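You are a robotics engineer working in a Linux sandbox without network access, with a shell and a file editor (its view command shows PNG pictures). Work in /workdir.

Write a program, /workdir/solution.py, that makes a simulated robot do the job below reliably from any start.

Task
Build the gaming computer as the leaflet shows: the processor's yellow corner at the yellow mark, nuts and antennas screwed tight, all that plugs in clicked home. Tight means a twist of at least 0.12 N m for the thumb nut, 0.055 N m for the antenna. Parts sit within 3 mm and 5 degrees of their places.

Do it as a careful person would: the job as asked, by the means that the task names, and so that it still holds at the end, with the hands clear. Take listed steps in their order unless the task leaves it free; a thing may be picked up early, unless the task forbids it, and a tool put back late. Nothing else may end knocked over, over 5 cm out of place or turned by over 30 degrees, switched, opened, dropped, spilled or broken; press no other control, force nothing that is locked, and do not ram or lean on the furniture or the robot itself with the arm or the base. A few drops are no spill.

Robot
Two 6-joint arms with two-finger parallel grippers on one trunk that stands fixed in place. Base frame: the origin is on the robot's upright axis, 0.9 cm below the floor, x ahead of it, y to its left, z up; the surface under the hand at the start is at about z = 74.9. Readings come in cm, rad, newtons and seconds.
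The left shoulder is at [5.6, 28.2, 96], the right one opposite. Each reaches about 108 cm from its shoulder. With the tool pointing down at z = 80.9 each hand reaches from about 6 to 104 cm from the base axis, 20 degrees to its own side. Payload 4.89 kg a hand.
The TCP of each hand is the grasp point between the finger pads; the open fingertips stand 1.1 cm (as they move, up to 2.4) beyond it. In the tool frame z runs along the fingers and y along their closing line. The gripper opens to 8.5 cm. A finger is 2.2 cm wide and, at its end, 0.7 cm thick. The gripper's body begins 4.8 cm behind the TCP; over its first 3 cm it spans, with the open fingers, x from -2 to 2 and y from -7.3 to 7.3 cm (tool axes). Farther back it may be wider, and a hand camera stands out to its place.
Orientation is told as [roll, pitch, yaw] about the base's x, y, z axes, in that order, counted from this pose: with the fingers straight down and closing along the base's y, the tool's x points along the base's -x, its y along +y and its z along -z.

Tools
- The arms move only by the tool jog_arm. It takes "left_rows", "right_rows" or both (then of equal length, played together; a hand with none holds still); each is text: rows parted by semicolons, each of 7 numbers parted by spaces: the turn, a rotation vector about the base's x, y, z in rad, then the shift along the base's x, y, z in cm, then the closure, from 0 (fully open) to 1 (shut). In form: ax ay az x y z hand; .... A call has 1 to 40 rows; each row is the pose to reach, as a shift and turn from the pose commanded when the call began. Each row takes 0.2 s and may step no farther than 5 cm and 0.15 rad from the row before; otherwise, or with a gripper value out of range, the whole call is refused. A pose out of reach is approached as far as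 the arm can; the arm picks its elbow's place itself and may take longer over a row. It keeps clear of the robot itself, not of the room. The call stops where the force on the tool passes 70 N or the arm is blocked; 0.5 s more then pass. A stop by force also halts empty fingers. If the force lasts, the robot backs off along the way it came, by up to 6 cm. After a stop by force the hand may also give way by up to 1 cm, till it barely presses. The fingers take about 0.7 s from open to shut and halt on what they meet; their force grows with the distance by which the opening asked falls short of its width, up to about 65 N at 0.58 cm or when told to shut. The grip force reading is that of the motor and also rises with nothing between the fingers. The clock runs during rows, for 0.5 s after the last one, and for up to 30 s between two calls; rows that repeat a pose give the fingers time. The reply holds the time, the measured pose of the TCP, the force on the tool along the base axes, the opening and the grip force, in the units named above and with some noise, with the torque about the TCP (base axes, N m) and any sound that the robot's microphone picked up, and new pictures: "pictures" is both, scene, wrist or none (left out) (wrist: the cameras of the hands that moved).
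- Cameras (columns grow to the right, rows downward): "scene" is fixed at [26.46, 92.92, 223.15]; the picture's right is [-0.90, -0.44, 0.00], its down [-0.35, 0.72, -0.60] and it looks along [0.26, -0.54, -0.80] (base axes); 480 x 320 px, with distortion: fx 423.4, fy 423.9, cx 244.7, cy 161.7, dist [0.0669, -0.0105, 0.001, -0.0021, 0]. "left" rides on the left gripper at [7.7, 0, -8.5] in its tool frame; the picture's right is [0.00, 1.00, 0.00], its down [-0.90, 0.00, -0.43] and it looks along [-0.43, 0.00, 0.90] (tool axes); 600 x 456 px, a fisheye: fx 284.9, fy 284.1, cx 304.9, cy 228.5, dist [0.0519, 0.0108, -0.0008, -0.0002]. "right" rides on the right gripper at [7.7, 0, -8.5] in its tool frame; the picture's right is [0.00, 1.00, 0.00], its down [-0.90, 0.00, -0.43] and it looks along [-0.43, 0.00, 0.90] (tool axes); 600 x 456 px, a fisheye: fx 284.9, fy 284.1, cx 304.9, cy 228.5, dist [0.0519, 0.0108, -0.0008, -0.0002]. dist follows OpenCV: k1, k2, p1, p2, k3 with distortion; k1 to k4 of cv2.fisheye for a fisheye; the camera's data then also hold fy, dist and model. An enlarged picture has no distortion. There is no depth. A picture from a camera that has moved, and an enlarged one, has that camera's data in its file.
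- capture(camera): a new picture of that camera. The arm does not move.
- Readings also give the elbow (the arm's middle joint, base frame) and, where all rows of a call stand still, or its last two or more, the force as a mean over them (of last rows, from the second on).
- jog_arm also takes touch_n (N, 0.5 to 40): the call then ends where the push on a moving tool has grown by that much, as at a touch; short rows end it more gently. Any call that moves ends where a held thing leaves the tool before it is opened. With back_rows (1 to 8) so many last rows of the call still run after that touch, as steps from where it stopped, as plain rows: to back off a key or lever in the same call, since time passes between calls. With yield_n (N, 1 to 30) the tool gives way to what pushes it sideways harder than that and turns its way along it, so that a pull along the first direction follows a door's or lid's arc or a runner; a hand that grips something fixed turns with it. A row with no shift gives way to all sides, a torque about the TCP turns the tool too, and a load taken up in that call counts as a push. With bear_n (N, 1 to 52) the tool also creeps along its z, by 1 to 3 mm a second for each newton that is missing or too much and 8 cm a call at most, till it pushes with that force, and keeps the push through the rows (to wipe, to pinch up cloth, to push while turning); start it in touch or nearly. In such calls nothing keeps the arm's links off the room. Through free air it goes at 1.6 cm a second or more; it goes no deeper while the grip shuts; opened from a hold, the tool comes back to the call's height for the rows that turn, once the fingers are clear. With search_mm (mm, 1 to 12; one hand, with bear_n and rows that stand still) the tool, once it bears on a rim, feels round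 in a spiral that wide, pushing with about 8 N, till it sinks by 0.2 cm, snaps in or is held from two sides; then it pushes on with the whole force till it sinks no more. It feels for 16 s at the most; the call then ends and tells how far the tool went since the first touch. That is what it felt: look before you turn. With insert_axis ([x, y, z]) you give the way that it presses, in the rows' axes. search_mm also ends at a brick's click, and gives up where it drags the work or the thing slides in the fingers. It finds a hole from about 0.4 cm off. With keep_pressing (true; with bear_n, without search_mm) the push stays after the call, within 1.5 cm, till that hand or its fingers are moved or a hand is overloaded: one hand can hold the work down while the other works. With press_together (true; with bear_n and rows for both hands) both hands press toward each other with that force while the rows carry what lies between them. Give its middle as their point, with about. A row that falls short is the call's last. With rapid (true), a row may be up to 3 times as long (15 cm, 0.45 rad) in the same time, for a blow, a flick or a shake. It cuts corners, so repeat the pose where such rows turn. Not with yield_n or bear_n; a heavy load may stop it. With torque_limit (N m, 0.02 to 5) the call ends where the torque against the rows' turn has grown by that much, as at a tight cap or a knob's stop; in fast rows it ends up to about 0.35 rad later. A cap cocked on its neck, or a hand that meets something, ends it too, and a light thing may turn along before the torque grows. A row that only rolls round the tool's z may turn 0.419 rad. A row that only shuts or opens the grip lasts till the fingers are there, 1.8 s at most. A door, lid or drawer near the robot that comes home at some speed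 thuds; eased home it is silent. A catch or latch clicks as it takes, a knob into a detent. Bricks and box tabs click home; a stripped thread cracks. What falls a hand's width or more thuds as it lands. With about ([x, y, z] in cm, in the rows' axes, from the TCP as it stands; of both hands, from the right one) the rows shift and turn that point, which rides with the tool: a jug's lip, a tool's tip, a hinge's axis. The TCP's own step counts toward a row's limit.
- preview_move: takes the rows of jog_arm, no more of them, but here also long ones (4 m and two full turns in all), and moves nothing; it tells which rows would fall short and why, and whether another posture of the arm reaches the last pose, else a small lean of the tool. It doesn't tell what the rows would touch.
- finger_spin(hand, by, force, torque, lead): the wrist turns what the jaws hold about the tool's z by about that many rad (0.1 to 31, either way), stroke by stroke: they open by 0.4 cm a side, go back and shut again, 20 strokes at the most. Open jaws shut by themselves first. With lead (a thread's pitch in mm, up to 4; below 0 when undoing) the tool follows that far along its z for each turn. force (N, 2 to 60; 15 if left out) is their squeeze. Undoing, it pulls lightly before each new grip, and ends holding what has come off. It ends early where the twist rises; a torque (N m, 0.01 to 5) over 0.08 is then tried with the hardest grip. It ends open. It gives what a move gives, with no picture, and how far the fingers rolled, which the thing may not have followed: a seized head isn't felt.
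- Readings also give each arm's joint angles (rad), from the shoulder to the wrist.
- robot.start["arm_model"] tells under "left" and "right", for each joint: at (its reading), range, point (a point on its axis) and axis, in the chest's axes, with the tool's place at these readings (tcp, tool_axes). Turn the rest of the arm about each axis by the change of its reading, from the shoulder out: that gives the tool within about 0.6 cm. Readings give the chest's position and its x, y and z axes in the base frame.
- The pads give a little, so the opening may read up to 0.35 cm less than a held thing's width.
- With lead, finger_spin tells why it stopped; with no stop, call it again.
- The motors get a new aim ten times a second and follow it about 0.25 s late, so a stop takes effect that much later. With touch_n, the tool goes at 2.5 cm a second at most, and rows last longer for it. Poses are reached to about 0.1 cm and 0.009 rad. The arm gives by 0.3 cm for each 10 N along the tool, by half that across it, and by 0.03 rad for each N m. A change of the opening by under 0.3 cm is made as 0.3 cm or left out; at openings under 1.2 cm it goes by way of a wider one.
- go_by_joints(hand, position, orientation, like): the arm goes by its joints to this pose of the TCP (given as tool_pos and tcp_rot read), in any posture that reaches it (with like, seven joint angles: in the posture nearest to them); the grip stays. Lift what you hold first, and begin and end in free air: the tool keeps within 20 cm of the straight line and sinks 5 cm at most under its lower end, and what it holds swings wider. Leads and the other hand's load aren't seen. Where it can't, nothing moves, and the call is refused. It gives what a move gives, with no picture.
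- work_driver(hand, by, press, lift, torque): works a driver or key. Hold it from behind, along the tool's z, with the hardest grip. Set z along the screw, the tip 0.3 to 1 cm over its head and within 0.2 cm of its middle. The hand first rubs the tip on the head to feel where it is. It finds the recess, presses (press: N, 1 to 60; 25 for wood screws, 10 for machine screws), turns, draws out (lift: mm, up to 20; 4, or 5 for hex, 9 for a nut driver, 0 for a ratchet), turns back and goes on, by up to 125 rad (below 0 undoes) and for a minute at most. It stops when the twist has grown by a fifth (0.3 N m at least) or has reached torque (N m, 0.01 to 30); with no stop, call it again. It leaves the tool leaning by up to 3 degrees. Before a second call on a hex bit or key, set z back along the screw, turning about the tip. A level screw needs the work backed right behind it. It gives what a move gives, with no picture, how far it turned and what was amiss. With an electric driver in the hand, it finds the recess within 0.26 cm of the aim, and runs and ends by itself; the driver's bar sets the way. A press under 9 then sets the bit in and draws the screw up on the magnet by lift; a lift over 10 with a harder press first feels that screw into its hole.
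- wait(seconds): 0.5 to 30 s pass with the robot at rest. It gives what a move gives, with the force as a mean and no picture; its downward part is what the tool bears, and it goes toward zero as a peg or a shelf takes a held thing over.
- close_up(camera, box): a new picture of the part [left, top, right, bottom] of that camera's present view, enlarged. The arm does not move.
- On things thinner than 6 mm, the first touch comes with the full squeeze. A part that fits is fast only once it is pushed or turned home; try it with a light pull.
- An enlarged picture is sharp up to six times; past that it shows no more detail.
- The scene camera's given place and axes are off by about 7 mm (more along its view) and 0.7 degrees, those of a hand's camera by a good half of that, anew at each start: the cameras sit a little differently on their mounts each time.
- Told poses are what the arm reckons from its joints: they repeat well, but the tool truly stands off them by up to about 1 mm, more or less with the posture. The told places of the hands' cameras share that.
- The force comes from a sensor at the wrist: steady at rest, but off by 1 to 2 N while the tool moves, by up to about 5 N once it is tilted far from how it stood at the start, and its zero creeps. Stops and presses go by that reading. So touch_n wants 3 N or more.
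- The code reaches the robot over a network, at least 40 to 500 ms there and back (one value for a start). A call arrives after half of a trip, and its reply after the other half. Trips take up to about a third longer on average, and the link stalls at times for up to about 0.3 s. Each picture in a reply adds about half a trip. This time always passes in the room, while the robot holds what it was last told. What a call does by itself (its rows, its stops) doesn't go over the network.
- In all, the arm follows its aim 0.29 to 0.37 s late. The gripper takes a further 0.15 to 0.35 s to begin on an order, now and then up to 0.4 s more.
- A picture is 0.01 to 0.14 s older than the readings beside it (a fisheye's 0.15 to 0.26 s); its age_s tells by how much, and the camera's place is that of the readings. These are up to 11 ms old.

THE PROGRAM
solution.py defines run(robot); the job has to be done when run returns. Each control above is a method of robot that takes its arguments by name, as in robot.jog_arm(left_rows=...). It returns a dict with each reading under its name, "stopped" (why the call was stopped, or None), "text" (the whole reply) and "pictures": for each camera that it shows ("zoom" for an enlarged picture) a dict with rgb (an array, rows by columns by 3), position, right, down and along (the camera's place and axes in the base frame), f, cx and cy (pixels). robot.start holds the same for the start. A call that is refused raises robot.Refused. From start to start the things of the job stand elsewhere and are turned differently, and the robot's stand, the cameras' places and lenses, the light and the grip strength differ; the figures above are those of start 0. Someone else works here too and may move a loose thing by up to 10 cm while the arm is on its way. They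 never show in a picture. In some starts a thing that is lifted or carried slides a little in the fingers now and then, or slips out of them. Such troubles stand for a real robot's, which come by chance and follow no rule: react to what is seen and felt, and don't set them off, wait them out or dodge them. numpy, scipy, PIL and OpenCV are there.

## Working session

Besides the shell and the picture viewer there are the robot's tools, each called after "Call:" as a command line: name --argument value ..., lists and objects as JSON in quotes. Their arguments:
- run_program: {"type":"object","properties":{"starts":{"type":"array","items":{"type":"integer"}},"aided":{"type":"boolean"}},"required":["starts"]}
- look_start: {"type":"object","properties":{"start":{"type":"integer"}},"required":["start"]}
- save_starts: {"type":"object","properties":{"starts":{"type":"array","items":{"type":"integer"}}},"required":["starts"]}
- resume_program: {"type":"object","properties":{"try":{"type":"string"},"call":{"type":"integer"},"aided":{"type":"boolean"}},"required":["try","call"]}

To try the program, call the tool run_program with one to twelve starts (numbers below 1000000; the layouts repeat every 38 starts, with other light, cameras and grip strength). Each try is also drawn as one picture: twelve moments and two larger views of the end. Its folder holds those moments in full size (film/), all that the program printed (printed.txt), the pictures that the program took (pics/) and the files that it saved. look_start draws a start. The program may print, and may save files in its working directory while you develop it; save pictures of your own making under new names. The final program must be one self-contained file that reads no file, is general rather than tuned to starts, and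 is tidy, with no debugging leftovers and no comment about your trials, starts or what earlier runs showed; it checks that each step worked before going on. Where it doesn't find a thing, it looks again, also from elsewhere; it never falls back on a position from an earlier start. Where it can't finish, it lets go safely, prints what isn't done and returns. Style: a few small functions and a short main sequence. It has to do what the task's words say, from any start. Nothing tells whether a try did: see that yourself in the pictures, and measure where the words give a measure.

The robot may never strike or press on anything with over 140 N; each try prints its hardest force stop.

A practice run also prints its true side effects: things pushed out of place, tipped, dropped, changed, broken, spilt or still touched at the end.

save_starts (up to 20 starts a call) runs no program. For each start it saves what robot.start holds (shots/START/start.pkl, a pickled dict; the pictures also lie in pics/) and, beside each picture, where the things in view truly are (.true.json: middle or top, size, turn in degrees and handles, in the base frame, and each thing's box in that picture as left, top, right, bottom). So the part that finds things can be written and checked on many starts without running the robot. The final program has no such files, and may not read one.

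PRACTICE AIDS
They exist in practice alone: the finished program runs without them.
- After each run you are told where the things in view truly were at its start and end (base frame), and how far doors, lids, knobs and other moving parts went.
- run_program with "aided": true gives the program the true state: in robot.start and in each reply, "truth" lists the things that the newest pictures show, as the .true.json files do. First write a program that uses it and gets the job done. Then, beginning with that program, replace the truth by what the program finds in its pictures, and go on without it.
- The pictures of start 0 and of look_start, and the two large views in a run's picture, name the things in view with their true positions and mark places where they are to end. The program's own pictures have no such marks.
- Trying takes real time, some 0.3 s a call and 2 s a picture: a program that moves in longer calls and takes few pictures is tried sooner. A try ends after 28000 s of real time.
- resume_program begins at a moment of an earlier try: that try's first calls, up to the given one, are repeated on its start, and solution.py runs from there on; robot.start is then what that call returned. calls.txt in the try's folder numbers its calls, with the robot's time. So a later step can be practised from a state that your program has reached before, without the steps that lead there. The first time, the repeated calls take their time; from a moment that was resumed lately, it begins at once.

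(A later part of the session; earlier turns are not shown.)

```bash
cd /workdir && cat src/i_moves.py src/j_skills.py src/k_main.py
```

```text
# ---------------------------------------------------------------------------------------------------- planning

@dataclass
class Move:
    """What an arm does next with a part: the grip that it takes, if any, a skill and where that leads."""
    cost: float
    arm: Arm
    grip: Grips
    skill: callable
    goal: tuple


def first_grips(bench, part, arm, grips):
    """The grips by which an arm can take a part where it is, or the one by which it holds it."""
    if part.holder in bench.arms:
        return replace(arm.grip, cost=np.float64(0))[None] if part.holder is arm else grips[:0]
    turns = part.turns if part.kind.torque else part.turns[:1]
    costs = grip_costs(arm, grips, part.pose @ turns, bench.obstacles(part)) + part.whim(len(grips))
    return cheapest(replace(grips, tool=turns[costs.argmin(0)] @ grips.tool), costs)


def seat_costs(bench, part, arm, grips):
    """What the grips cost at the seat, for each turn in which the part fits; the leaflet's turn is preferred."""
    seats = pose(0.2 * Z) @ part.home @ part.turns
    costs = grip_costs(arm, grips, seats, bench.obstacles(part)) + np.where(grips.mounts, 0, np.inf)
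    costs[1:] += 0 if part.kind.torque else 3
    return costs


def mountings(bench, part, starts):
    for arm, grips in starts.items():
        costs = seat_costs(bench, part, arm, grips)
        if np.isfinite(costs).any():
            turn, grip = np.unravel_index(costs.argmin(), costs.shape)
            yield Move(costs.min(), arm, grips[grip], mount, (part.turns[turn],))


def free_places(bench, part):
    """Poses in which a part could stand on the table or on the floor of a tray."""
    points = bench.scattered(2)
    points[:, 2] = bench.ground(points, part)
    points = points[points[:, 2] < bench.frame.pose[2, 3] + 0.6]
    places = pose(points) @ yawed(RANDOM.uniform(-np.pi, np.pi, len(points)))
    x, y, _ = part.size / 2 + 1
    return places[clearance(carry(places, box(-x, x, -y, y, 0.2, 12)[None]), bench.obstacles(part), 0.2) > 0.1][:150]


def relays(bench, part, starts, ends):
    """Setting a part down on its foot where it can be taken anew for mounting."""
    foot = part.shape.solids[part.shape.solids[:, 0, 2].argmin()]
    places = free_places(bench, part)
    if len(places) and 2 * norm(foot[1:3]).min() > 0.12 * part.size[2]:
        obstacles = bench.obstacles(part)
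        onward = np.hstack([grip_costs(arm, grips.some(60), places, obstacles) for arm, grips in ends.items()])
        for arm, grips in starts.items():
            grips = grips.some(60)
            costs = grip_costs(arm, grips, places, obstacles) + onward.min(1, initial=np.inf)[:, None] + 3
            if np.isfinite(costs).any():
                place, grip = np.unravel_index(costs.argmin(), costs.shape)
                yield Move(costs.min(), arm, grips[grip], set_down, (places[place],))


def passing_costs(givers, takers):
    """What it costs to pass a part from each giver's grip to each taker's; infinite where the hands would meet."""
    def swept(grips):
        return np.concatenate([carry(grips.tool @ pose(-back * Z), grips.hands()[:, 4:]) for back in (0, 5)], 1)

    if not len(givers) or not len(takers):
        return np.full((1, len(givers)), np.inf)
    hands = swept(givers)
    room = np.array([clearance(hands, hand, 3) for hand in swept(takers)])
    return np.where(room > 0.7, takers.cost[:, None] + givers.cost + 4 + 0.7 * (3 - room) ** 2, np.inf)


def meeting(bench, part, giver, given, taken):
    """A pose of the part over the table at which both hands can hold it with ease; None if there is none."""
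    arms, count = (giver, bench.other(giver)), 8000
    points = RANDOM.uniform([62, -20, 14], [86, 20, 28], (count, 3)) + bench.frame.pose[2, 3] * Z
    places = pose(points, Rotation.random(count, RANDOM).as_rotvec()) @ pose(-part.middle)
    strain = 0.02 * points[:, 2] + 0.2 * np.maximum(7 - bench.inland(points), 0)
    for arm, grip in zip(arms, (given, taken)):
        strain += (arm.posture(places @ grip.tool)[:, 3:] - [0.6, 0, 0]) ** 2 @ [1, 1.5, 0.08]
        strain[arm.spare(places @ grip.tool) < 5] = np.inf
    places = places[np.argsort(strain)[:min(np.isfinite(strain).sum(), 80)]]
    for place in places:
        a, b = (arm.solids(place @ grip.tool @ pose([0 * Z, -7 * Z]), gripper(grip.width + SLACK))
                for arm, grip in zip(arms, (given, taken)))
        links = np.minimum(clearance(a[:, -7:], b[0], 4), clearance(b[:, -7:], a[0], 4))
        if links.min() >= 4 and clearance(np.concatenate([a, b]), bench.obstacles(part), 3).min() >= 3:
            return place
    return None


def handovers(bench, part, starts, ends):
    """Passing a part to the other hand, which mounts it or passes it back."""
    takers = {arm: grips.some(40) for arm, grips in ends.items()}
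    for _ in range(3):
        for arm, grips in starts.items():
            givers, taken = grips.some(60), takers[bench.other(arm)]
            costs = passing_costs(givers, taken)
            for index in np.argsort(costs, axis=None)[:min(np.isfinite(costs).sum(), 4)]:
                taker, giver = np.unravel_index(index, costs.shape)
                place = meeting(bench, part, arm, givers[giver], taken[taker])
                if place is not None:
                    yield Move(costs[taker, giver], arm, givers[giver], hand_over, (taken[taker], place))
                    break
        between = grips_of(part).some(120)
        takers = {arm: cheapest(between, passing_costs(between, takers[bench.other(arm)].some(12))).some(30)
                  for arm in bench.arms}


def slides_freely(bench, thing, places, *but):
    room = clearance(carry(places[::3], thing.shape.solids), bench.obstacles(thing, *but)[1:], 0.4)
    return room[1:].min() > min(room[0], 0.2) - 0.15 and bench.inland(apply(places[-1], thing.middle), 30) > 2


def swivels(bench, part, place):
    """Pinching a part that rests at a place askew, with jaws that come wide open, and turning it toward the arm."""
    grips = grips_of(part)[from_above(place @ grips_of(part).tool)]
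    obstacles = np.concatenate([bench.obstacles(part), carry(place, part.shape.solids)])
    for arm, angle in itertools.product(bench.arms, (0.05, -0.05, 0.18, -0.18, 0.3, -0.3, 0.42, -0.42)):
        places = about((place @ grips.tool)[:, :3, 3], np.r_[0 * Z, angle * Z]) @ place
        wide = replace(grips, tool=places @ grips.tool, width=np.minimum(grips.width + 9 * abs(angle), WIDEST - 0.2))
        costs = grip_costs(arm, wide, np.eye(4)[None], obstacles)[0] + 30 * angle ** 2 + 8 * abs(angle) / grips.bite
        if np.isfinite(costs).any():
            grip, steps = wide[costs.argmin()], np.arange(0, abs(angle) + 0.3, 0.08)
            motion = about(grip.tool[:3, 3], np.outer(steps, np.r_[0 * Z, np.sign(angle) * Z]))
            free = np.isfinite(grip_costs(arm, grip[None], motion, bench.obstacles(part)))
            motion = motion[:np.append(free, False).argmin()]
            if len(motion) > 3 and slides_freely(bench, part, motion @ place):
                opening = min(grip.width + SLACK, WIDEST)
                yield Move(costs.min(), arm, None, shove, (opening, motion @ grip.tool, motion[-1] @ place))


def fingertips_on(bench, arm, part, inward):
    """Ways to set the shut fingertips just over a part: best near its middle, with room for the arm to sink."""
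    middle, axes, halves = part.solids[0, 0], unit(part.solids[0, 1:]), np.maximum(norm(part.solids[0, 1:]) - 1, 0)
    points = middle + np.clip(np.outer((0.3, 1.3, 30), axes @ inward), -halves, halves) @ axes
    tips = pokes(points * [1, 1, 0] + (part.top + 0.3) * Z)
    on_top, sunk = grip_costs(arm, tips, pose([-0.3 * Z, -1.5 * Z]), bench.obstacles(part))
    return cheapest(tips, on_top[None] + 12 * np.isinf(sunk)).some(60)


def pulls(bench, part):
    """Drawing a part along under the fingertips: to where it can be pinched, or else toward the arm."""
    arm, obstacles = bench.nearest(part.centre), bench.obstacles(part)
    inward = unit((arm.base - part.centre) * [1, 1, 0])
    tips = fingertips_on(bench, arm, part, inward)
    for angle, length in itertools.product(np.arange(24) * np.pi / 12, (1.5, 2.7, 4, 6, 8)) if len(tips) else ():
        motion = pose(np.outer(np.linspace(0, length, 7), apply(yawed(angle), inward)))
        costs, places = grip_costs(arm, tips, pose(-0.3 * Z) @ motion[::3], obstacles).max(0), motion @ part.pose
        if np.isfinite(costs).any() and slides_freely(bench, part, places):
            onward = [swivel.cost + 3 + 0.1 * length for swivel in swivels(bench, part, places[-1])]
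            cost = min([13 - 0.4 * length * np.cos(angle), *onward]) + costs.min() / 30
            yield Move(cost, arm, None, pull, (motion @ tips.tool[costs.argmin()], places[-1]))


def drags(bench, tray, shift, cost):
    """Pulling a tray along the table by one of its narrow stands."""
    grips = Grips.of(row for stand in tray.shape.solids[5:] if norm(stand[1:3]).min() < 1.8
                     for row in side_grips(stand, norm(stand[1:3]).argmin(), Z, 0.55, 0, True))
    places = pose(np.linspace(0 * Z, shift, 7)) @ tray.pose
    for arm in bench.arms if slides_freely(bench, tray, places, *bench.parts) else ():
        costs = grip_costs(arm, grips, places[::3], bench.obstacles(tray)).max(0)
        if np.isfinite(costs).any():
            grip = grips[costs.argmin()]
            goal = tray, grip.width + SLACK, places @ grip.tool, places[-1]
            yield Move(cost + costs.min() / 10, arm, None, drag, goal)


def ways_to_free(bench, part):
    """Turning a part that no hand can take; else drawing it along, or pulling the tray beside it away."""
    moves = list(swivels(bench, part, part.pose))
    if part.setbacks or not any(move.cost < 7 for move in moves):
        moves += pulls(bench, part)
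        for tray, angle in itertools.product(bench.trays, (0, 0.5, -0.5)):
            away = apply(yawed(angle), tray.centre - part.centre) * [1, 1, 0]
            if 12 < norm(away) < 30 and norm(tray.aside) < 7:
                moves += drags(bench, tray, 4.5 * unit(away), 11 + abs(angle))
    return moves


def ways_back(bench, tray):
    """Pulling a tray back to its place, or as near to it as there is room."""
    for share, angle in itertools.product((1, 0.75, 0.5), (0, 0.3, -0.3)):
        yield from drags(bench, tray, apply(yawed(angle), -share * tray.aside), 5 * (abs(angle) - share))


def ways_to_seat(bench, part):
    """The first moves of the ways to bring a part into its seat, as far as it pays to look for them."""
    grips = grips_of(part)
    mounting = grips[grips.mounts]
    moves = list(mountings(bench, part, {arm: first_grips(bench, part, arm, mounting) for arm in bench.arms}))
    if not any(move.cost < 7 for move in moves):
        starts = {arm: first_grips(bench, part, arm, grips) for arm in bench.arms}
        ends = {arm: cheapest(mounting, seat_costs(bench, part, arm, mounting)) for arm in bench.arms}
        moves += relays(bench, part, starts, ends)
        if not any(move.cost < 9 for move in moves):
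            moves += handovers(bench, part, starts, ends)
        if not moves and part.holder not in bench.arms and sum(map(len, starts.values())) < 40:
            moves += ways_to_free(bench, part)
    return moves


# ------------------------------------------------------------------------------------------------------ skills

def hover(bench, arm, tool):
    """Goes to where the hand and its load are clear of all that may stand under a pose."""
    bench.park(bench.other(arm))
    low = corners(carry(tool @ arm.hold, arm.load.shape.solids) if arm.load else carry(tool, gripper(arm.opening)))
    bench.travel(arm, arm.above(tool, max(bench.frame.pose[2, 3] + 12 - low[:, 2].min(), 7)))


def approach(bench, arm, part, grip):
    """Looks at a part twice on the way to just above a grip."""
    arm.opening = grip.width + SLACK
    hover(bench, arm, part.pose @ grip.tool)
    tilt = 0.002 if part.holder else 0.02
    far = bench.look(arm, corners(part.solids), 2)
    watch(bench, [far], part, [0.2, 0.2, 0.03, tilt, tilt, 0.02])
    tool = part.pose @ grip.tool
    up = unit(Z - tool[:3, 1] * tool[2, 1])
    depth = part.top - corners(carry(tool, gripper(arm.opening)[:4]))[:, 2].min()
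    bench.travel(arm, arm.above(pose(depth * up) @ tool, 2))
    near = bench.look(arm, corners(part.solids))
    watch(bench, [near], part, [0.06, 0.06, 0.04, tilt, tilt, 0.01])
    check_way(bench, [far, near], part)
    arm.line(pose((depth + 0.4) * up) @ part.pose @ grip.tool)


def enter(arm, part, grip):
    """Goes from just outside a grip into it; where the bite is small, until the fingertips touch."""
    goal, shallow = part.pose @ grip.tool, grip.bite < 0.5
    arm.line(goal @ pose(0.2 * shallow * Z), step=0.1 if shallow else 0.4, touch_n=4)
    if gap(arm.tool, goal)[0] > 0.3:
        raise Trouble("the fingers met something on the way to it")


def close_on(arm, part, grip):
    enter(arm, part, grip)
    arm.jaws(grip.width - 0.25 if grip.bite < 0.5 else 0)
    if not arm.holds(grip):
        arm.jaws(max(grip.width, arm.width) + SLACK)
        raise Trouble("the jaws did not get it")
    part.holder, arm.load, arm.grip, arm.hold = arm, part, grip, inv(arm.tool) @ part.pose
    arm.hold[1, 3] -= apply(arm.hold, grip.tool[:3, 3])[1]


def lift(arm, part, grip):
    try:
        close_on(arm, part, grip)
    finally:
        arm.shift(3 * Z, step=0.6)


def set_down(bench, arm, part, place):
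    hover(bench, arm, place @ inv(arm.hold))
    watch_load(bench, arm)
    bench.travel(arm, pose(Z) @ place @ inv(arm.hold))
    arm.shift(-1.3 * Z, step=0.1, touch_n=4)
    if (part.pose - place)[2, 3] > 0.35:
        arm.shift(2 * Z)
        raise Trouble("something lies where it was to be set down")
    arm.let_go(None)
    arm.shift(3 * Z, step=0.8)


def lay_down(bench, arm):
    """Lowers the held part onto the freest spot, however it lies in the fingers, and lets go."""
    points = bench.scattered(6)
    tools = pose(points + 20 * Z) @ DOWN
    room = clearance(carry(pose(points), box(-1, 1, -1, 1, 0, 12)[None]), bench.obstacles(arm.load, *bench.trays)[1:], 15)
    bench.park(bench.other(arm))
    bench.travel(arm, tools[(room * (arm.spare(tools) > 0)).argmax()])
    arm.shift(-20 * Z, step=0.6, touch_n=4)
    arm.let_go(None)
    arm.shift(8 * Z, step=0.8)


def hand_over(bench, giver, part, grip, place):
    taker = bench.other(giver)
    taker.opening = grip.width + SLACK
    bench.park(taker)
    bench.travel(giver, place @ inv(giver.hold))
    watch_load(bench, giver)
    bench.travel(taker, part.pose @ grip.tool @ pose(-7 * Z))
    watch(bench, [bench.look(taker, corners(part.solids))], part, [0.15, 0.15, 0.15, 0.01, 0.01, 0.01])
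    outside = part.pose @ grip.tool @ pose(-6 * Z)
    taker.line(outside)
    try:
        close_on(taker, part, grip)
    except Trouble:
        taker.line(outside)
        raise
    giver.let_go(taker)
    giver.line(giver.aim @ pose(-7 * Z), step=1)


def reach_down(bench, arm, thing, opening, tools):
    """Goes to the first of the poses by which a thing is to be slid; returns them, moved to where it is seen."""
    arm.opening, planned = opening, thing.pose
    hover(bench, arm, tools[0])
    watch(bench, [bench.look(arm, corners(thing.solids), 2)], thing, [0.2, 0.2, 0, 0, 0, 0.02], least=0.35)
    tools = thing.pose @ inv(planned) @ tools
    bench.travel(arm, arm.above(tools[0], 3))
    if arm.line(tools[0], step=0.4, touch_n=4) and gap(arm.tool, tools[0])[0] > 0.25:
        arm.line(arm.above(arm.aim, 4))
        raise Trouble("the fingers met something on the way to it")
    thing.holder, thing.lost = None, True
    for tray in bench.trays:
        if clearance(thing.solids[None], tray.solids, 1)[0] < 1:
            tray.lost = tray.jostled = True
    return tools


def pull(bench, arm, part, tools, place):
    """Slides a part to a place under the fingertips, which bear on it lightly."""
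    tools = reach_down(bench, arm, part, 0, tools)
    weight = 6 + min(part.setbacks, 5) + arm.force[2]
    try:
        arm.shift((part.centre[2] - part.top - 0.3) * Z, step=0.06, touch_n=3)
        touching = arm.tool
        arm.press(weight)
        if gap(arm.tool, touching)[0] > 0.5:
            raise Trouble("it gave way under the fingertips")
        arm.bear(tools[1:] @ inv(tools[0]) @ arm.aim, weight)
        part.pose = place
    finally:
        arm.shift(1.5 * Z, step=0.5, rest=2)
        arm.aim = arm.tool
        arm.line(arm.above(arm.aim, 4))
    watch(bench, [bench.look(arm, corners(part.solids), 2)], part, [0.2, 0.2, 0.1, 0.02, 0.02, 0.03], least=0.35)
    part.lost = True


def shove(bench, arm, thing, opening, tools, place):
    """Slides a thing to a place, pinched between jaws that come open."""
    tools = reach_down(bench, arm, thing, opening, tools)
    arm.jaws(0)
    if not arm.jog(tools[1:], touch_n=15):
        bench.move(thing, place)
    arm.jaws(opening)
    arm.line(arm.above(arm.aim, 4))


def drag(bench, arm, part, tray, *how):
    """Pulls a tray away from a part, which may go along if it leans on it, or back to its place."""
    part.lost = not part.fast
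    shove(bench, arm, tray, *how)


def line_up(bench, arm, part, turn):
    """Brings the held part just over the mouth of its seat; a little aside, if it keeps missing that."""
    def over(height):
        return pose((part.kind.mouth + height) * Z) @ part.home @ turn @ inv(arm.hold)

    hover(bench, arm, over(0))
    watch_frame(bench, arm, 0.25)
    seen = watch_load(bench, arm)
    bench.travel(arm, arm.above(over(0), 1.5))
    view = bench.look(arm, corners(part.solids), 2.5)
    watch_frame(bench, arm, 0.06, view)
    if part.base is not bench.frame:
        watch(bench, [view], part.base, [0.07, 0.07, 0, 0, 0, 0.005], least=0)
    score, place = in_grip(bench, arm, view, part.pose, 0.05)
    if score < min(seen - 0.25, 0.4):
        raise Trouble("it has slid in the fingers")
    bench.move(part, place if score > 0.45 else part.pose)
    arm.line(over(0.8), rest=2)
    arm.aim = arm.tool
    arm.line(pose(0.15 * (part.tries > 1) * unit(RANDOM.normal(size=3) * [1, 1, 0])) @ over(0.4))


def push_in(arm, part):
    """Pushes the held part into its seat, and home if the grip bears that; tells whether it may be let go.

    A tall part that hasn't clicked may stand beside its seat and would topple, so it is given a second try."""
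    clicks, kind, light = arm.clicks, part.kind, max(5 + arm.force[2], 3)
    arm.press(light)
    if arm.clicks == clicks and part.offset[1] > kind.mouth - 0.3:
        arm.press(light, circling=0.42 if part.tries else 0.28)
    if arm.clicks == clicks:
        arm.press(22 if kind.clicks else 9)
    height = part.offset[1]
    for force in (37, 52) if kind.clicks and height < kind.rests + 0.15 else ():
        if arm.clicks == clicks and force < 1.3 * arm.squeeze and part.offset[1] > -0.15:
            arm.press(force)
    arm.ease_off()
    doubtful = kind.clicks and part.size[2] > 3 and not part.tries
    return arm.clicks > clicks or height < kind.rests + min(0.03 * part.tries, 0.12) and not doubtful


def mount(bench, arm, part, turn):
    """Puts the held part into its seat."""
    line_up(bench, arm, part, turn)
    clicks, went_in = arm.clicks, push_in(arm, part)
    part.tries += 1
    if not went_in:
        arm.shift(2.5 * Z, step=0.6)
        raise Trouble("it does not go into its seat")
    arm.let_go(bench.frame)
    part.pose, part.fast = part.home @ turn, part.kind.clicks and arm.clicks > clicks
    inspect(bench, arm, part)


def inspect(bench, arm, part):
    """Lifts the hand off a part and, unless that has clicked home, sees whether it is in its seat."""
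    depth = part.top - corners(arm.body[:4])[:, 2].min()
    arm.shift((max(depth, 0) + 0.6) * Z, step=0.8)
    arm.line(arm.above(arm.aim, 1.5))
    if part.fast and part.kind.clicks:
        return
    view = bench.look(arm, corners(part.solids), 3)
    watch_frame(bench, arm, 0.2, view)
    seat = part.pose
    watch(bench, [view], part, [0.08, 0.08, 0.2, 0.025, 0.025, 0.015])
    if not part.seated:
        raise Trouble("it does not sit right")
    part.pose = seat
    check_way(bench, [view], part)
    if not part.kind.clicks and not part.kind.torque:
        part.fast = True


def press_home(bench, part):
    """Presses on a part in its seat with the shut fingertips; unless it clicks, it is left to be mounted anew."""
    tips = pokes([part.size[2] * Z])
    costs = {arm: grip_costs(arm, tips, part.home[None], bench.obstacles(part))[0] for arm in bench.arms}
    arm = min(costs, key=lambda each: costs[each].min())
    if np.isinf(costs[arm].min()):
        raise Trouble("no finger reaches its top")
    tool, clicks, arm.opening = tips.tool[costs[arm].argmin()], arm.clicks, 0
    hover(bench, arm, part.home @ tool)
    watch_frame(bench, arm, 0.2)
    bench.travel(arm, pose(Z) @ part.home @ tool)
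    for force in (20, 36, 52):
        if arm.clicks == clicks:
            arm.press(force)
    if arm.clicks == clicks:
        arm.shift(-0.35 * Z, step=0.05, rest=4)
    arm.ease_off()
    part.fast = arm.clicks > clicks
    inspect(bench, arm, part)
    if not part.fast:
        part.holder = None


def widest_sweep(bench, part):
    """The arm, the first grip and the angle of the best clockwise stroke about a part on its stud."""
    grips, options = grips_of(part)[grips_of(part).mounts], []
    for arm in bench.arms:
        costs = worst = grip_costs(arm, grips, part.pose @ part.turns, bench.obstacles(part))
        for steps in range(1, 14):
            worst = np.maximum(worst, np.roll(costs, steps, 0))
            turn, grip = np.unravel_index(worst.argmin(), worst.shape)
            first = replace(grips[grip], tool=part.turns[turn] @ grips.tool[grip])
            options.append((worst.min() + 25 / steps, arm, first, steps * 2 * np.pi / len(part.turns)))
    cost, *sweep = min(options, key=lambda option: option[0])
    if np.isinf(cost):
        raise Trouble("no hand has the room to turn it")
    return sweep


def stroke(arm, part, grip, tools, squeeze):
    """Turns a part through one stroke and goes back with open jaws; returns the twist with which it held."""
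    limit, axis = 1.6 * part.kind.torque + 0.07, part.pose[:3, 3]
    arm.jaws(grip.width - squeeze)
    if not arm.holds(grip):
        raise Trouble("the jaws did not get it")
    stopped = arm.jog(pose(-0.08 * Z) @ np.array([*tools[1:], tools[-1], tools[-1]]), torque_limit=limit)
    held, reached = arm.twist(axis), gap(tools, arm.tool)[1].argmin()
    arm.jaws(grip.width + SLACK)
    held -= arm.twist(axis)
    arm.jog([*tools[reached::-1], tools[0]])
    return limit if "torque" in str(stopped) else held


def screw_tight(bench, part):
    """Turns a part on its stud until it holds against two strokes in a row."""
    part.pose = pose(0.15 * Z) @ part.home
    arm, grip, sweep = widest_sweep(bench, part)
    arm.opening, squeeze, twists, enough = grip.width + SLACK, 0.33, [0], 1.3 * part.kind.torque + 0.03
    hover(bench, arm, part.pose @ grip.tool)
    watch_frame(bench, arm, 0.25)
    bench.travel(arm, pose((grip.bite + 0.8) * Z) @ part.pose @ grip.tool)
    tools = part.pose @ yawed(np.linspace(0, -sweep, int(sweep / 0.12) + 2)) @ grip.tool
    try:
        enter(arm, part, grip)
        while min(twists[-2:]) < enough:
            if len(twists) * sweep > 90:
                raise Trouble("it does not get tight")
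            twists.append(stroke(arm, part, grip, tools, squeeze))
            slips = twists[-1] < enough and (max(twists) > 0.05 or len(twists) * sweep > 60)
            squeeze += 0.08 * slips
        part.fast = True
    finally:
        arm.opening = grip.width + SLACK
        inspect(bench, arm, part)


# --------------------------------------------------------------------------------------------------------- job

def perform(bench, part, moves):
    """Carries out the cheapest of these moves."""
    move = min(moves, key=lambda each: each.cost + part.whim(), default=None)
    if move is None:
        raise Trouble("no way to move it was found")
    if move.grip is not None and part.holder is not move.arm:
        approach(bench, move.arm, part, move.grip)
        lift(move.arm, part, move.grip)
    move.skill(bench, move.arm, part, *move.goal)


def advance(bench, part):
    """Takes a part one move nearer to being fast in its seat, and then puts back what had to make room.

    A fallen part that gives trouble may lean on the others of its step, so these are mounted first."""
    lost = [holder for holder in (bench.frame, *bench.trays) if holder.lost]
    alike = [other for other in bench.parts if other.holder in bench.trays and np.allclose(other.size, part.size)]
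    if lost:
        refind(bench, lost[0])
    elif part.fast:
        perform(bench, part, ways_back(bench, bench.displaced()))
    elif part.lost and part.holder in bench.arms:
        lay_down(bench, part.holder)
    elif part.setbacks > 2 and not part.holder and alike:
        install(bench, alike[0])
    elif part.lost:
        locate(bench, part)
    elif part.holder is bench.frame and part.kind.torque:
        screw_tight(bench, part)
    elif part.holder is bench.frame and part.kind.clicks:
        press_home(bench, part)
    else:
        perform(bench, part, ways_to_seat(bench, part))


def install(bench, part):
    patience, fumbles = 70, 0
    while patience >= 0 and (not part.fast or bench.displaced()):
        try:
            advance(bench, part)
            patience -= 1
        except (Trouble, bench.robot.Refused) as trouble:
            print(f"Trying the {part.name} again: {trouble}")
            fumbles = fumbles + 1 if part.holder in bench.arms else 0
            part.lost = not part.fast and not 0 < fumbles < 5
            part.setbacks += 1
            patience -= getattr(trouble, "cost", 4)
    if not part.fast:
        raise Trouble(f"the {part.name} could not be mounted")


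def clear_hands(bench):
    for arm in bench.arms:
        try:
            if arm.load:
                lay_down(bench, arm)
            bench.park(arm)
        except (Trouble, bench.robot.Refused) as trouble:
            print(f"Clearing the {arm.side} hand: {trouble}")


def run(robot):
    bench = Bench(robot)
    try:
        look_around(bench)
        for part in bench.parts:
            install(bench, part)
        print("The computer is built" + (", but a tray is not back in its place." if bench.displaced() else "."))
    except (Trouble, robot.Refused) as trouble:
        mounted = [part.name for part in bench.parts if part.fast]
        print(f"Stopped: {trouble}. Not done:", ", ".join(step[0] for step in STEPS if step[0] not in mounted))
    clear_hands(bench)
```

```bash
cd /workdir && cat dev/ed.py dev/build.py; cat dev/x_dbg.py; cat dev/brief.py; awk 'length > 120 {print FILENAME": "FNR": "length}' src/*.py
```

```text
def sub(f,a,b):
    s=open(f).read(); assert a in s,(f,a); open(f,'w').write(s.replace(a,b))
def cut(f,a,b,new=''):
    s=open(f).read(); i=s.index(a); j=s.index(b,i); open(f,'w').write(s[:i]+new+s[j:])
import sys,glob
extra=sys.argv[1:]
src=''.join(open(f).read() for f in sorted(glob.glob('/workdir/src/*.py')))
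open('/workdir/dev/lib.py','w').write(src)
open('/workdir/solution.py','w').write(src.rstrip()+'\n'+''.join('\n\n'+open(f).read() for f in extra))
import pickle,re,time,types,traceback
np.set_printoptions(precision=2,suppress=True,linewidth=220)
CAP=4000; N=[0]; TRUTH=[]; CASES=[]
def log(*a):
    s=re.sub(r'\s+',' ',' '.join(map(str,a))).replace('[ ','[').replace(' ]',']')
    with open('log.txt','a') as f: print(re.sub(r'(?<![\d.])0\.(?=\d)','.',s),file=f)
def true_off(thing,place):
    c=apply(place,thing.middle); L=[t for t in TRUTH if thing.name.split()[-1] in t['name'] and 'centre' in t]
    if not L: return ''
    t=min(L,key=lambda t:norm(c-t['centre'])); return 'TRUE %s tilt %s'%((t['centre']-c).round(2),t.get('tilt'))
def overlay(bench,views,thing,place,tag):
  for i,v in enumerate(views):
    im=np.ascontiguousarray(v.rgb[...,::-1]); P=inv(v.pose)@place; blockers=np.concatenate([o.solids for o in bench.things if o is not thing])
    try:
        px,tn,*_=edge_rows(v,thing.shape,np.concatenate([blockers,v.blockers]),P,[P])
        for p,t in zip(px,tn): cv2.line(im,tuple(np.rint((p-2*t)*16).astype(int).tolist()),tuple(np.rint((p+2*t)*16).astype(int).tolist()),(255,0,255),1,8,4)
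    except Exception as e: pass
    cv2.imwrite('%s%04d%s_%s.jpg'%(tag,N[0],'abc'[i]*(len(views)>1),thing.name.split()[-1]),im)
def wrap(f):
    old=globals()[f.__name__[1:]]; globals()[f.__name__[1:]]=functools.wraps(old)(lambda *a,**k:f(old,*a,**k))
SC=[]
@wrap
def _placed(old,*a,**k):
    r=old(*a,**k); SC.append('%.2f'%r[1]); return r
@wrap
def _judged(old,*a,**k):
    r=old(*a,**k); SC[-1]+='/%.2f'%r[0]; return r
def record(bench,views,thing,sigma,axes,**k):
    with open('cases.pkl','ab') as f: pickle.dump(dict(n=N[0],views=[(v.n,v.pose,v.focal,v.middle,v.blockers.astype('f4')) for v in views],name=thing.name,poses=[t.pose for t in bench.things],k=bench.frame.scale,sigma=sigma,axes=axes,truth=[t for t in TRUTH if thing.name.split()[-1] in t['name']],**k),f)
def moved(thing,A,B): return apply(B,thing.middle)-apply(A,thing.middle),np.degrees(rotvec(B@inv(A))).round(1),true_off(thing,B)
@wrap
def _watch(old,bench,views,thing,sigma,*a,**k):
    T=thing.pose; SC.clear(); record(bench,views,thing,sigma,None,kind='watch')
    try: old(bench,views,thing,sigma,*a,**k)
    finally:
        log('watch',thing.name,*SC,*moved(thing,T,thing.pose))
        if thing.lost or thing is not bench.frame: overlay(bench,views[-1:],thing,thing.pose,'w')
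@wrap
def _in_grip(old,bench,arm,view,guess,doubt):
    SC.clear(); record(bench,[view],arm.load,doubt*np.array([1,.1,1,.05,.25,.05]),arm.pads,kind='grip',guess=guess); r=old(bench,arm,view,guess,doubt)
    log('in_grip',*SC,*moved(arm.load,guess,r[1])); overlay(bench,[view],arm.load,r[1],'w'); return r
SV=[]
@wrap
def _side_view(old,bench,arm):
    SV[:]=[old(bench,arm)]; record(bench,SV,arm.load,None,arm.pads,kind='side'); return SV[0]
@wrap
def _seen_from_aside(old,bench,arm):
    SC.clear(); SV.clear(); p=arm.load; P=p.pose
    try: P=old(bench,arm); return P
    finally: log('aside',*SC,*moved(p,p.pose,P)); overlay(bench,SV,p,P,'a')
@wrap
def _spot(old,bench,views,part,middle,radius):
    record(bench,views,part,None,None,kind='spot',middle=middle); return old(bench,views,part,middle,radius)
@wrap
def _sharpen(old,bench,views,part,guess):
    SC.clear(); record(bench,views,part,None,None,kind='sharpen',guess=guess); r=old(bench,views,part,guess); log('sharpen',*SC,apply(r[1],part.middle),'up',r[1][2,:3],true_off(part,r[1])); overlay(bench,views,part,r[1],'s'); return r
@wrap
def _adjust(old,b,*a):
    SC.clear(); old(b,*a); log('adjust',*SC,'k %.4f'%b.frame.scale,true_off(b.frame,b.frame.pose))
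@wrap
def _perform(old,b,p,M):
    M=list(M)
    if M: m=min(M,key=lambda m:m.cost); log('plan',m.arm.side,m.skill.__name__,'%.1f'%m.cost,'' if m.grip is None else 'z %s w %.2f'%(m.grip.tool[:3,2],m.grip.width))
    old(b,p,M)
@wrap
def _stroke(old,arm,part,grip,tools,squeeze):
    r=old(arm,part,grip,tools,squeeze); log('stroke %.3f'%r,'sq %.2f'%squeeze,len(tools)); return r
_seated=Part.seated.fget
def seated(p): log('offset',np.array(p.offset),p.fast); return _seated(p)
Part.seated=property(seated)
_jog=Arm.jog
def jog(a,tools,**k):
    r=_jog(a,tools,**k); e=(a.tool-tools[-1])[:3,3]
    with open('miss.txt','a') as f: print(N[0],a.side,int(bool(k)),int(bool(r)),*e.round(3),*rotvec(a.tool@inv(tools[-1])).round(4),file=f)
    if norm(e)>.13 and not r and 'bear_n' not in k: log('miss',e)
    return r
Arm.jog=jog
@wrap
def _advance(old,b,p):
    if not any(a.load for a in b.arms): snap(b)
    try: old(b,p)
    except (Trouble,b.robot.Refused) as e: log('TROUBLE',N[0],p.name,e); raise
@wrap
def _install(old,b,p):
    if not p.fast: log('=====',p.name,N[0]); old(b,p)
_look=Bench.look
def look(b,*a,**k):
    v=_look(b,*a,**k); v.n=N[0]; return v
Bench.look=look
_press=Arm.press
def press(a,*x,**k):
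    _press(a,*x,**k)
    if a.load: log('height',np.array(a.load.offset))
Arm.press=press
class Spy:
    def __init__(s,r): s.r=r; s.start=r.start; s.Refused=r.Refused
    def __getattr__(s,n):
        def f(**k):
            r=getattr(s.r,n)(**k); N[0]+=1
            if r.get('clock',0)>CAP: raise RuntimeError('clock cap')
            if 'truth' in r: TRUTH[:]=r['truth'] if isinstance(r['truth'],list) else r['truth']['things']
            if n not in('close_up','preview_move'):
                sd=k.get('hand') or ('left' if 'left_rows' in k else 'right')
                ex={a[-11:]:b for a,b in r.items() if not re.match('left|right|chest|clock|text|pictures|truth|stopped',a)}
                st=(r['stopped'] or '').replace('the force on the tool changed by as much as was asked','touch').split('; the commanded')[0].replace('stopped in ','')
                log(N[0],'%.0fs'%r['clock'],sd[0],k.get(sd+'_rows','').count(';')+1,*['%s=%s'%x for x in k.items() if 'rows' not in x[0] and x[0] not in('hand','insert_axis')],np.array(r[sd+'_tool_pos']),'F',np.array(r[sd+'_force']),'Mz',r[sd+'_wrist_torque'][2],'w',r[sd+'_gripper_width'],r[sd+'_finger_force'],st[:250],ex or '',*[l for l in r['text'].split('\n') if not re.match('left|right|chest|clock|stopped|heard|the (left|right) tool went',l)])
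            return r
        return f
def snap(b):
    sp=b.robot; st=dict(start={k:v for k,v in sp.start.items() if k not in('truth','text','arm_model')},n=N[0],k=b.frame.scale,lens=[a.lens for a in b.arms],op=[a.opening for a in b.arms],aim=[a.aim for a in b.arms],poses=[t.pose for t in b.things],lk=b.things[1].scale,
       parts=[(p.fast,p.lost,p.strayed,b.things.index(p.holder) if p.holder in b.things else None) for p in b.parts])
    st['start']['pictures']={k:{a:(c.shape if a=='rgb' else c) for a,c in v.items()} for k,v in st['start']['pictures'].items()}
    with open('snaps.pkl','ab') as f: pickle.dump(st,f)
    log('snap',N[0])
B=[]
@wrap
def _look_around(old,b):
    B.append(b)
    if 'STATE' not in globals(): return old(b)
    st=STATE; k=st['k']; P=st['poses']
    b.things=[Thing('frame',FRAME,k,P[0]),Thing('leaflet',LEAFLET,st['lk'],P[1]),Thing('left tray',LEFT_TRAY,k,P[2]),Thing('right tray',RIGHT_TRAY,k,P[3])]; b.frame=b.things[0]; b.trays=b.things[2:]
    b.parts=parts_in(dict(left=b.things[2],right=b.things[3]),b.frame); b.things+=b.parts
    for p,T,(d,l,sy,h) in zip(b.parts,P[4:],st['parts']): p.pose,p.fast,p.lost,p.strayed,p.holder=T,d,l,sy,None if h is None else b.things[h]
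    for a,l,o,m in zip(b.arms,st['lens'],st['op'],st['aim']): a.lens,a.opening,a.aim,a.tool,a.width=l,o,m,m,o
@wrap
def _run(old,robot):
    sp=Spy(robot)
    if 'BLOB' in globals():
        import base64; st=globals()['STATE']=pickle.loads(base64.b64decode(BLOB)); sp.start=st['start']; N[0]=st['n']
        for v in sp.start['pictures'].values(): v['rgb']=np.zeros(v['rgb'],np.uint8)
    try: old(sp)
    except Exception: log('CRASH',traceback.format_exc()); print(traceback.format_exc()[-700:])
import sys,re,os,itertools
# one line per part: plans, presses, offsets, troubles
V=os.environ.get('V')
for run in sys.argv[1:]:
    print('##',run); out=[]; t=''
    def flush():
        s=' '.join(out)
        for _ in range(2): s=re.sub(r'( .{4,60}?)\1{1,}',r'\1…',s)
        if s: print(s)
    for l in open(run+'/log.txt'):
        l=l.strip()
        if l.startswith('====='): flush(); w=l.split(); out=[w[-2][:5]+' '+w[-1]+':']
        elif l.startswith('plan'): w=l.split(); z=re.search(r'z \[(.*?)\]',l); out.append('%s-%s'%(w[1][0].upper(),w[2][:5])+(z.group(1).split()[2] if z and V else ''))
        elif l.startswith('aside') and V: w=l.split(); out.append('A('+w[1].split('/')[-1]+' '+w[2].split('/')[-1]+')')
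        elif l.startswith('sharpen'): out.append('S%d'%(100*max(float(x) for x in re.findall(r'/(-?[\d.]+)',l))) if V else 'S')
        elif l.startswith('height') and V: out.append('h'+l.split()[2])
        elif l.startswith('offset') and V: out.append('o'+l[7:l.index(']')+1])
        elif l.startswith('stroke') and V: out.append('%d'%(100*float(l.split()[1])))
        elif re.match('TROUBLE|CRASH',l): out.append('**'+(l.split()[1] if V else '')+' '.join(l.split()[-3:])+';')
        elif re.match(r'\d+ \d+s',l):
            t=l.split()[1]; m=re.search(r'bear_n=(\d+)',l)
            if m and V: out.append('p'+m.group(1))
            m=re.search(r"heard': '(\w+)",l)
            if m: out.append(m.group(1).upper())
            if 'leant' in l: out.append('LEANT')
    out.append(t); flush()
src/c_arm.py: 59: 124
src/f_vision.py: 18: 121
src/f_vision.py: 48: 123
src/f_vision.py: 121: 127
src/f_vision.py: 187: 122
src/f_vision.py: 222: 121
src/j_skills.py: 68: 122
```

```bash
cd /workdir; ls runs | tail -30; cat dev/sim.py
```

```text
025_start23
025_start4
025_start42
025_start44
025_start45
025_start48
025_start55
025_start6
026_start39
026_start45
026_start57
026_start6
026_start60
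026_start61
026_start80
026_start82
026_start86
026_start93
027_start100
027_start120
027_start76
027_start77
027_start79
027_start84
027_start85
027_start88
027_start89
027_start92
027_start94
027_start97
# planner dry run on true layouts
from layout import *
import time
C=pickle.load(open('dev/cards.pk','rb'))
def bench_of(s):
    k,frame,trays,parts,arms=layout(s); b=Bench.__new__(Bench); b.arms,b.frame,b.trays,b.parts=arms,frame,[*trays.values()],parts
    b.things=[frame,*b.trays,*parts]
    if s in C: parts[11].pose=C[s]['card']; b.things.append(Thing('l',LEAFLET,1.01,C[s]['leaflet']))
    return b
def dry(b,p):
    out=''
    for _ in range(12):
        m=min(ways_to_seat(b,p),key=lambda m:m.cost,default=None)
        if m is None: return out+'**FAIL'
        if m.skill is drag: t=m.goal[0]; p.holder=t if p.centre[2]-t.pose[2,3]>1.5 else None; t.aside=t.aside+(m.goal[3]-t.pose)[:3,3]; b.move(t,m.goal[3]); out+='T%s'%t.aside[:2]; p.holder=None
        a=m.arm; out+=a.side[0].upper()
        for x in b.arms: x.grip=None
        if m.skill is mount: return out+'%d%s'%(round(np.degrees(np.arccos(min(1,-m.grip.tool[2,2])))),'r'*bool(not p.kind.torque and m.goal[0][0,0]<.9))
        if m.skill is set_down: p.pose,p.holder=m.goal[0],None; out+='d%.0f'%m.cost
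        if m.skill is pull: m.goal=(0,*m.goal)
        if m.skill in(shove,pull): out+='(%.0f)'%m.cost+'%s%.0f/%.0f '%('psP'[int(m.goal[0]>0)+2*(m.skill is pull)],np.degrees(rotvec(m.goal[2]@inv(p.pose))[2]),norm(m.goal[1][-1,:3,3]-m.goal[1][1,:3,3])); p.pose,p.holder=pose((p.pose-m.goal[2])[2,3]*Z)@m.goal[2],None
        if m.skill is hand_over: p.holder=b.other(a); p.holder.grip,p.pose=m.goal; out+='h%.0f'%m.cost
    return out+'**LOOP'
if __name__=='__main__':
  only=os.environ.get('ONLY')
  for s in map(int,sys.argv[1:]):
    b=bench_of(s); out=[]
    for i,p in enumerate(b.parts):
        if not only or i==int(only):
            t0=time.time(); o=dry(b,p); p.pose=p.home
            if p.kind.torque:
                try: a,g,sw=widest_sweep(b,p); o+='/%s%d:%d'%(a.side[0],round(np.degrees(np.arccos(min(1,-g.tool[2,2])))),round(np.degrees(sw)))
                except Trouble: o+='**NOTURN'
            if time.time()-t0>8: o+='(%.0fs)'%(time.time()-t0)
            out.append(p.name.split()[-1][:2]+':'+o)
        p.pose,p.holder=p.home,b.frame
    print(s,*out,flush=True)
```

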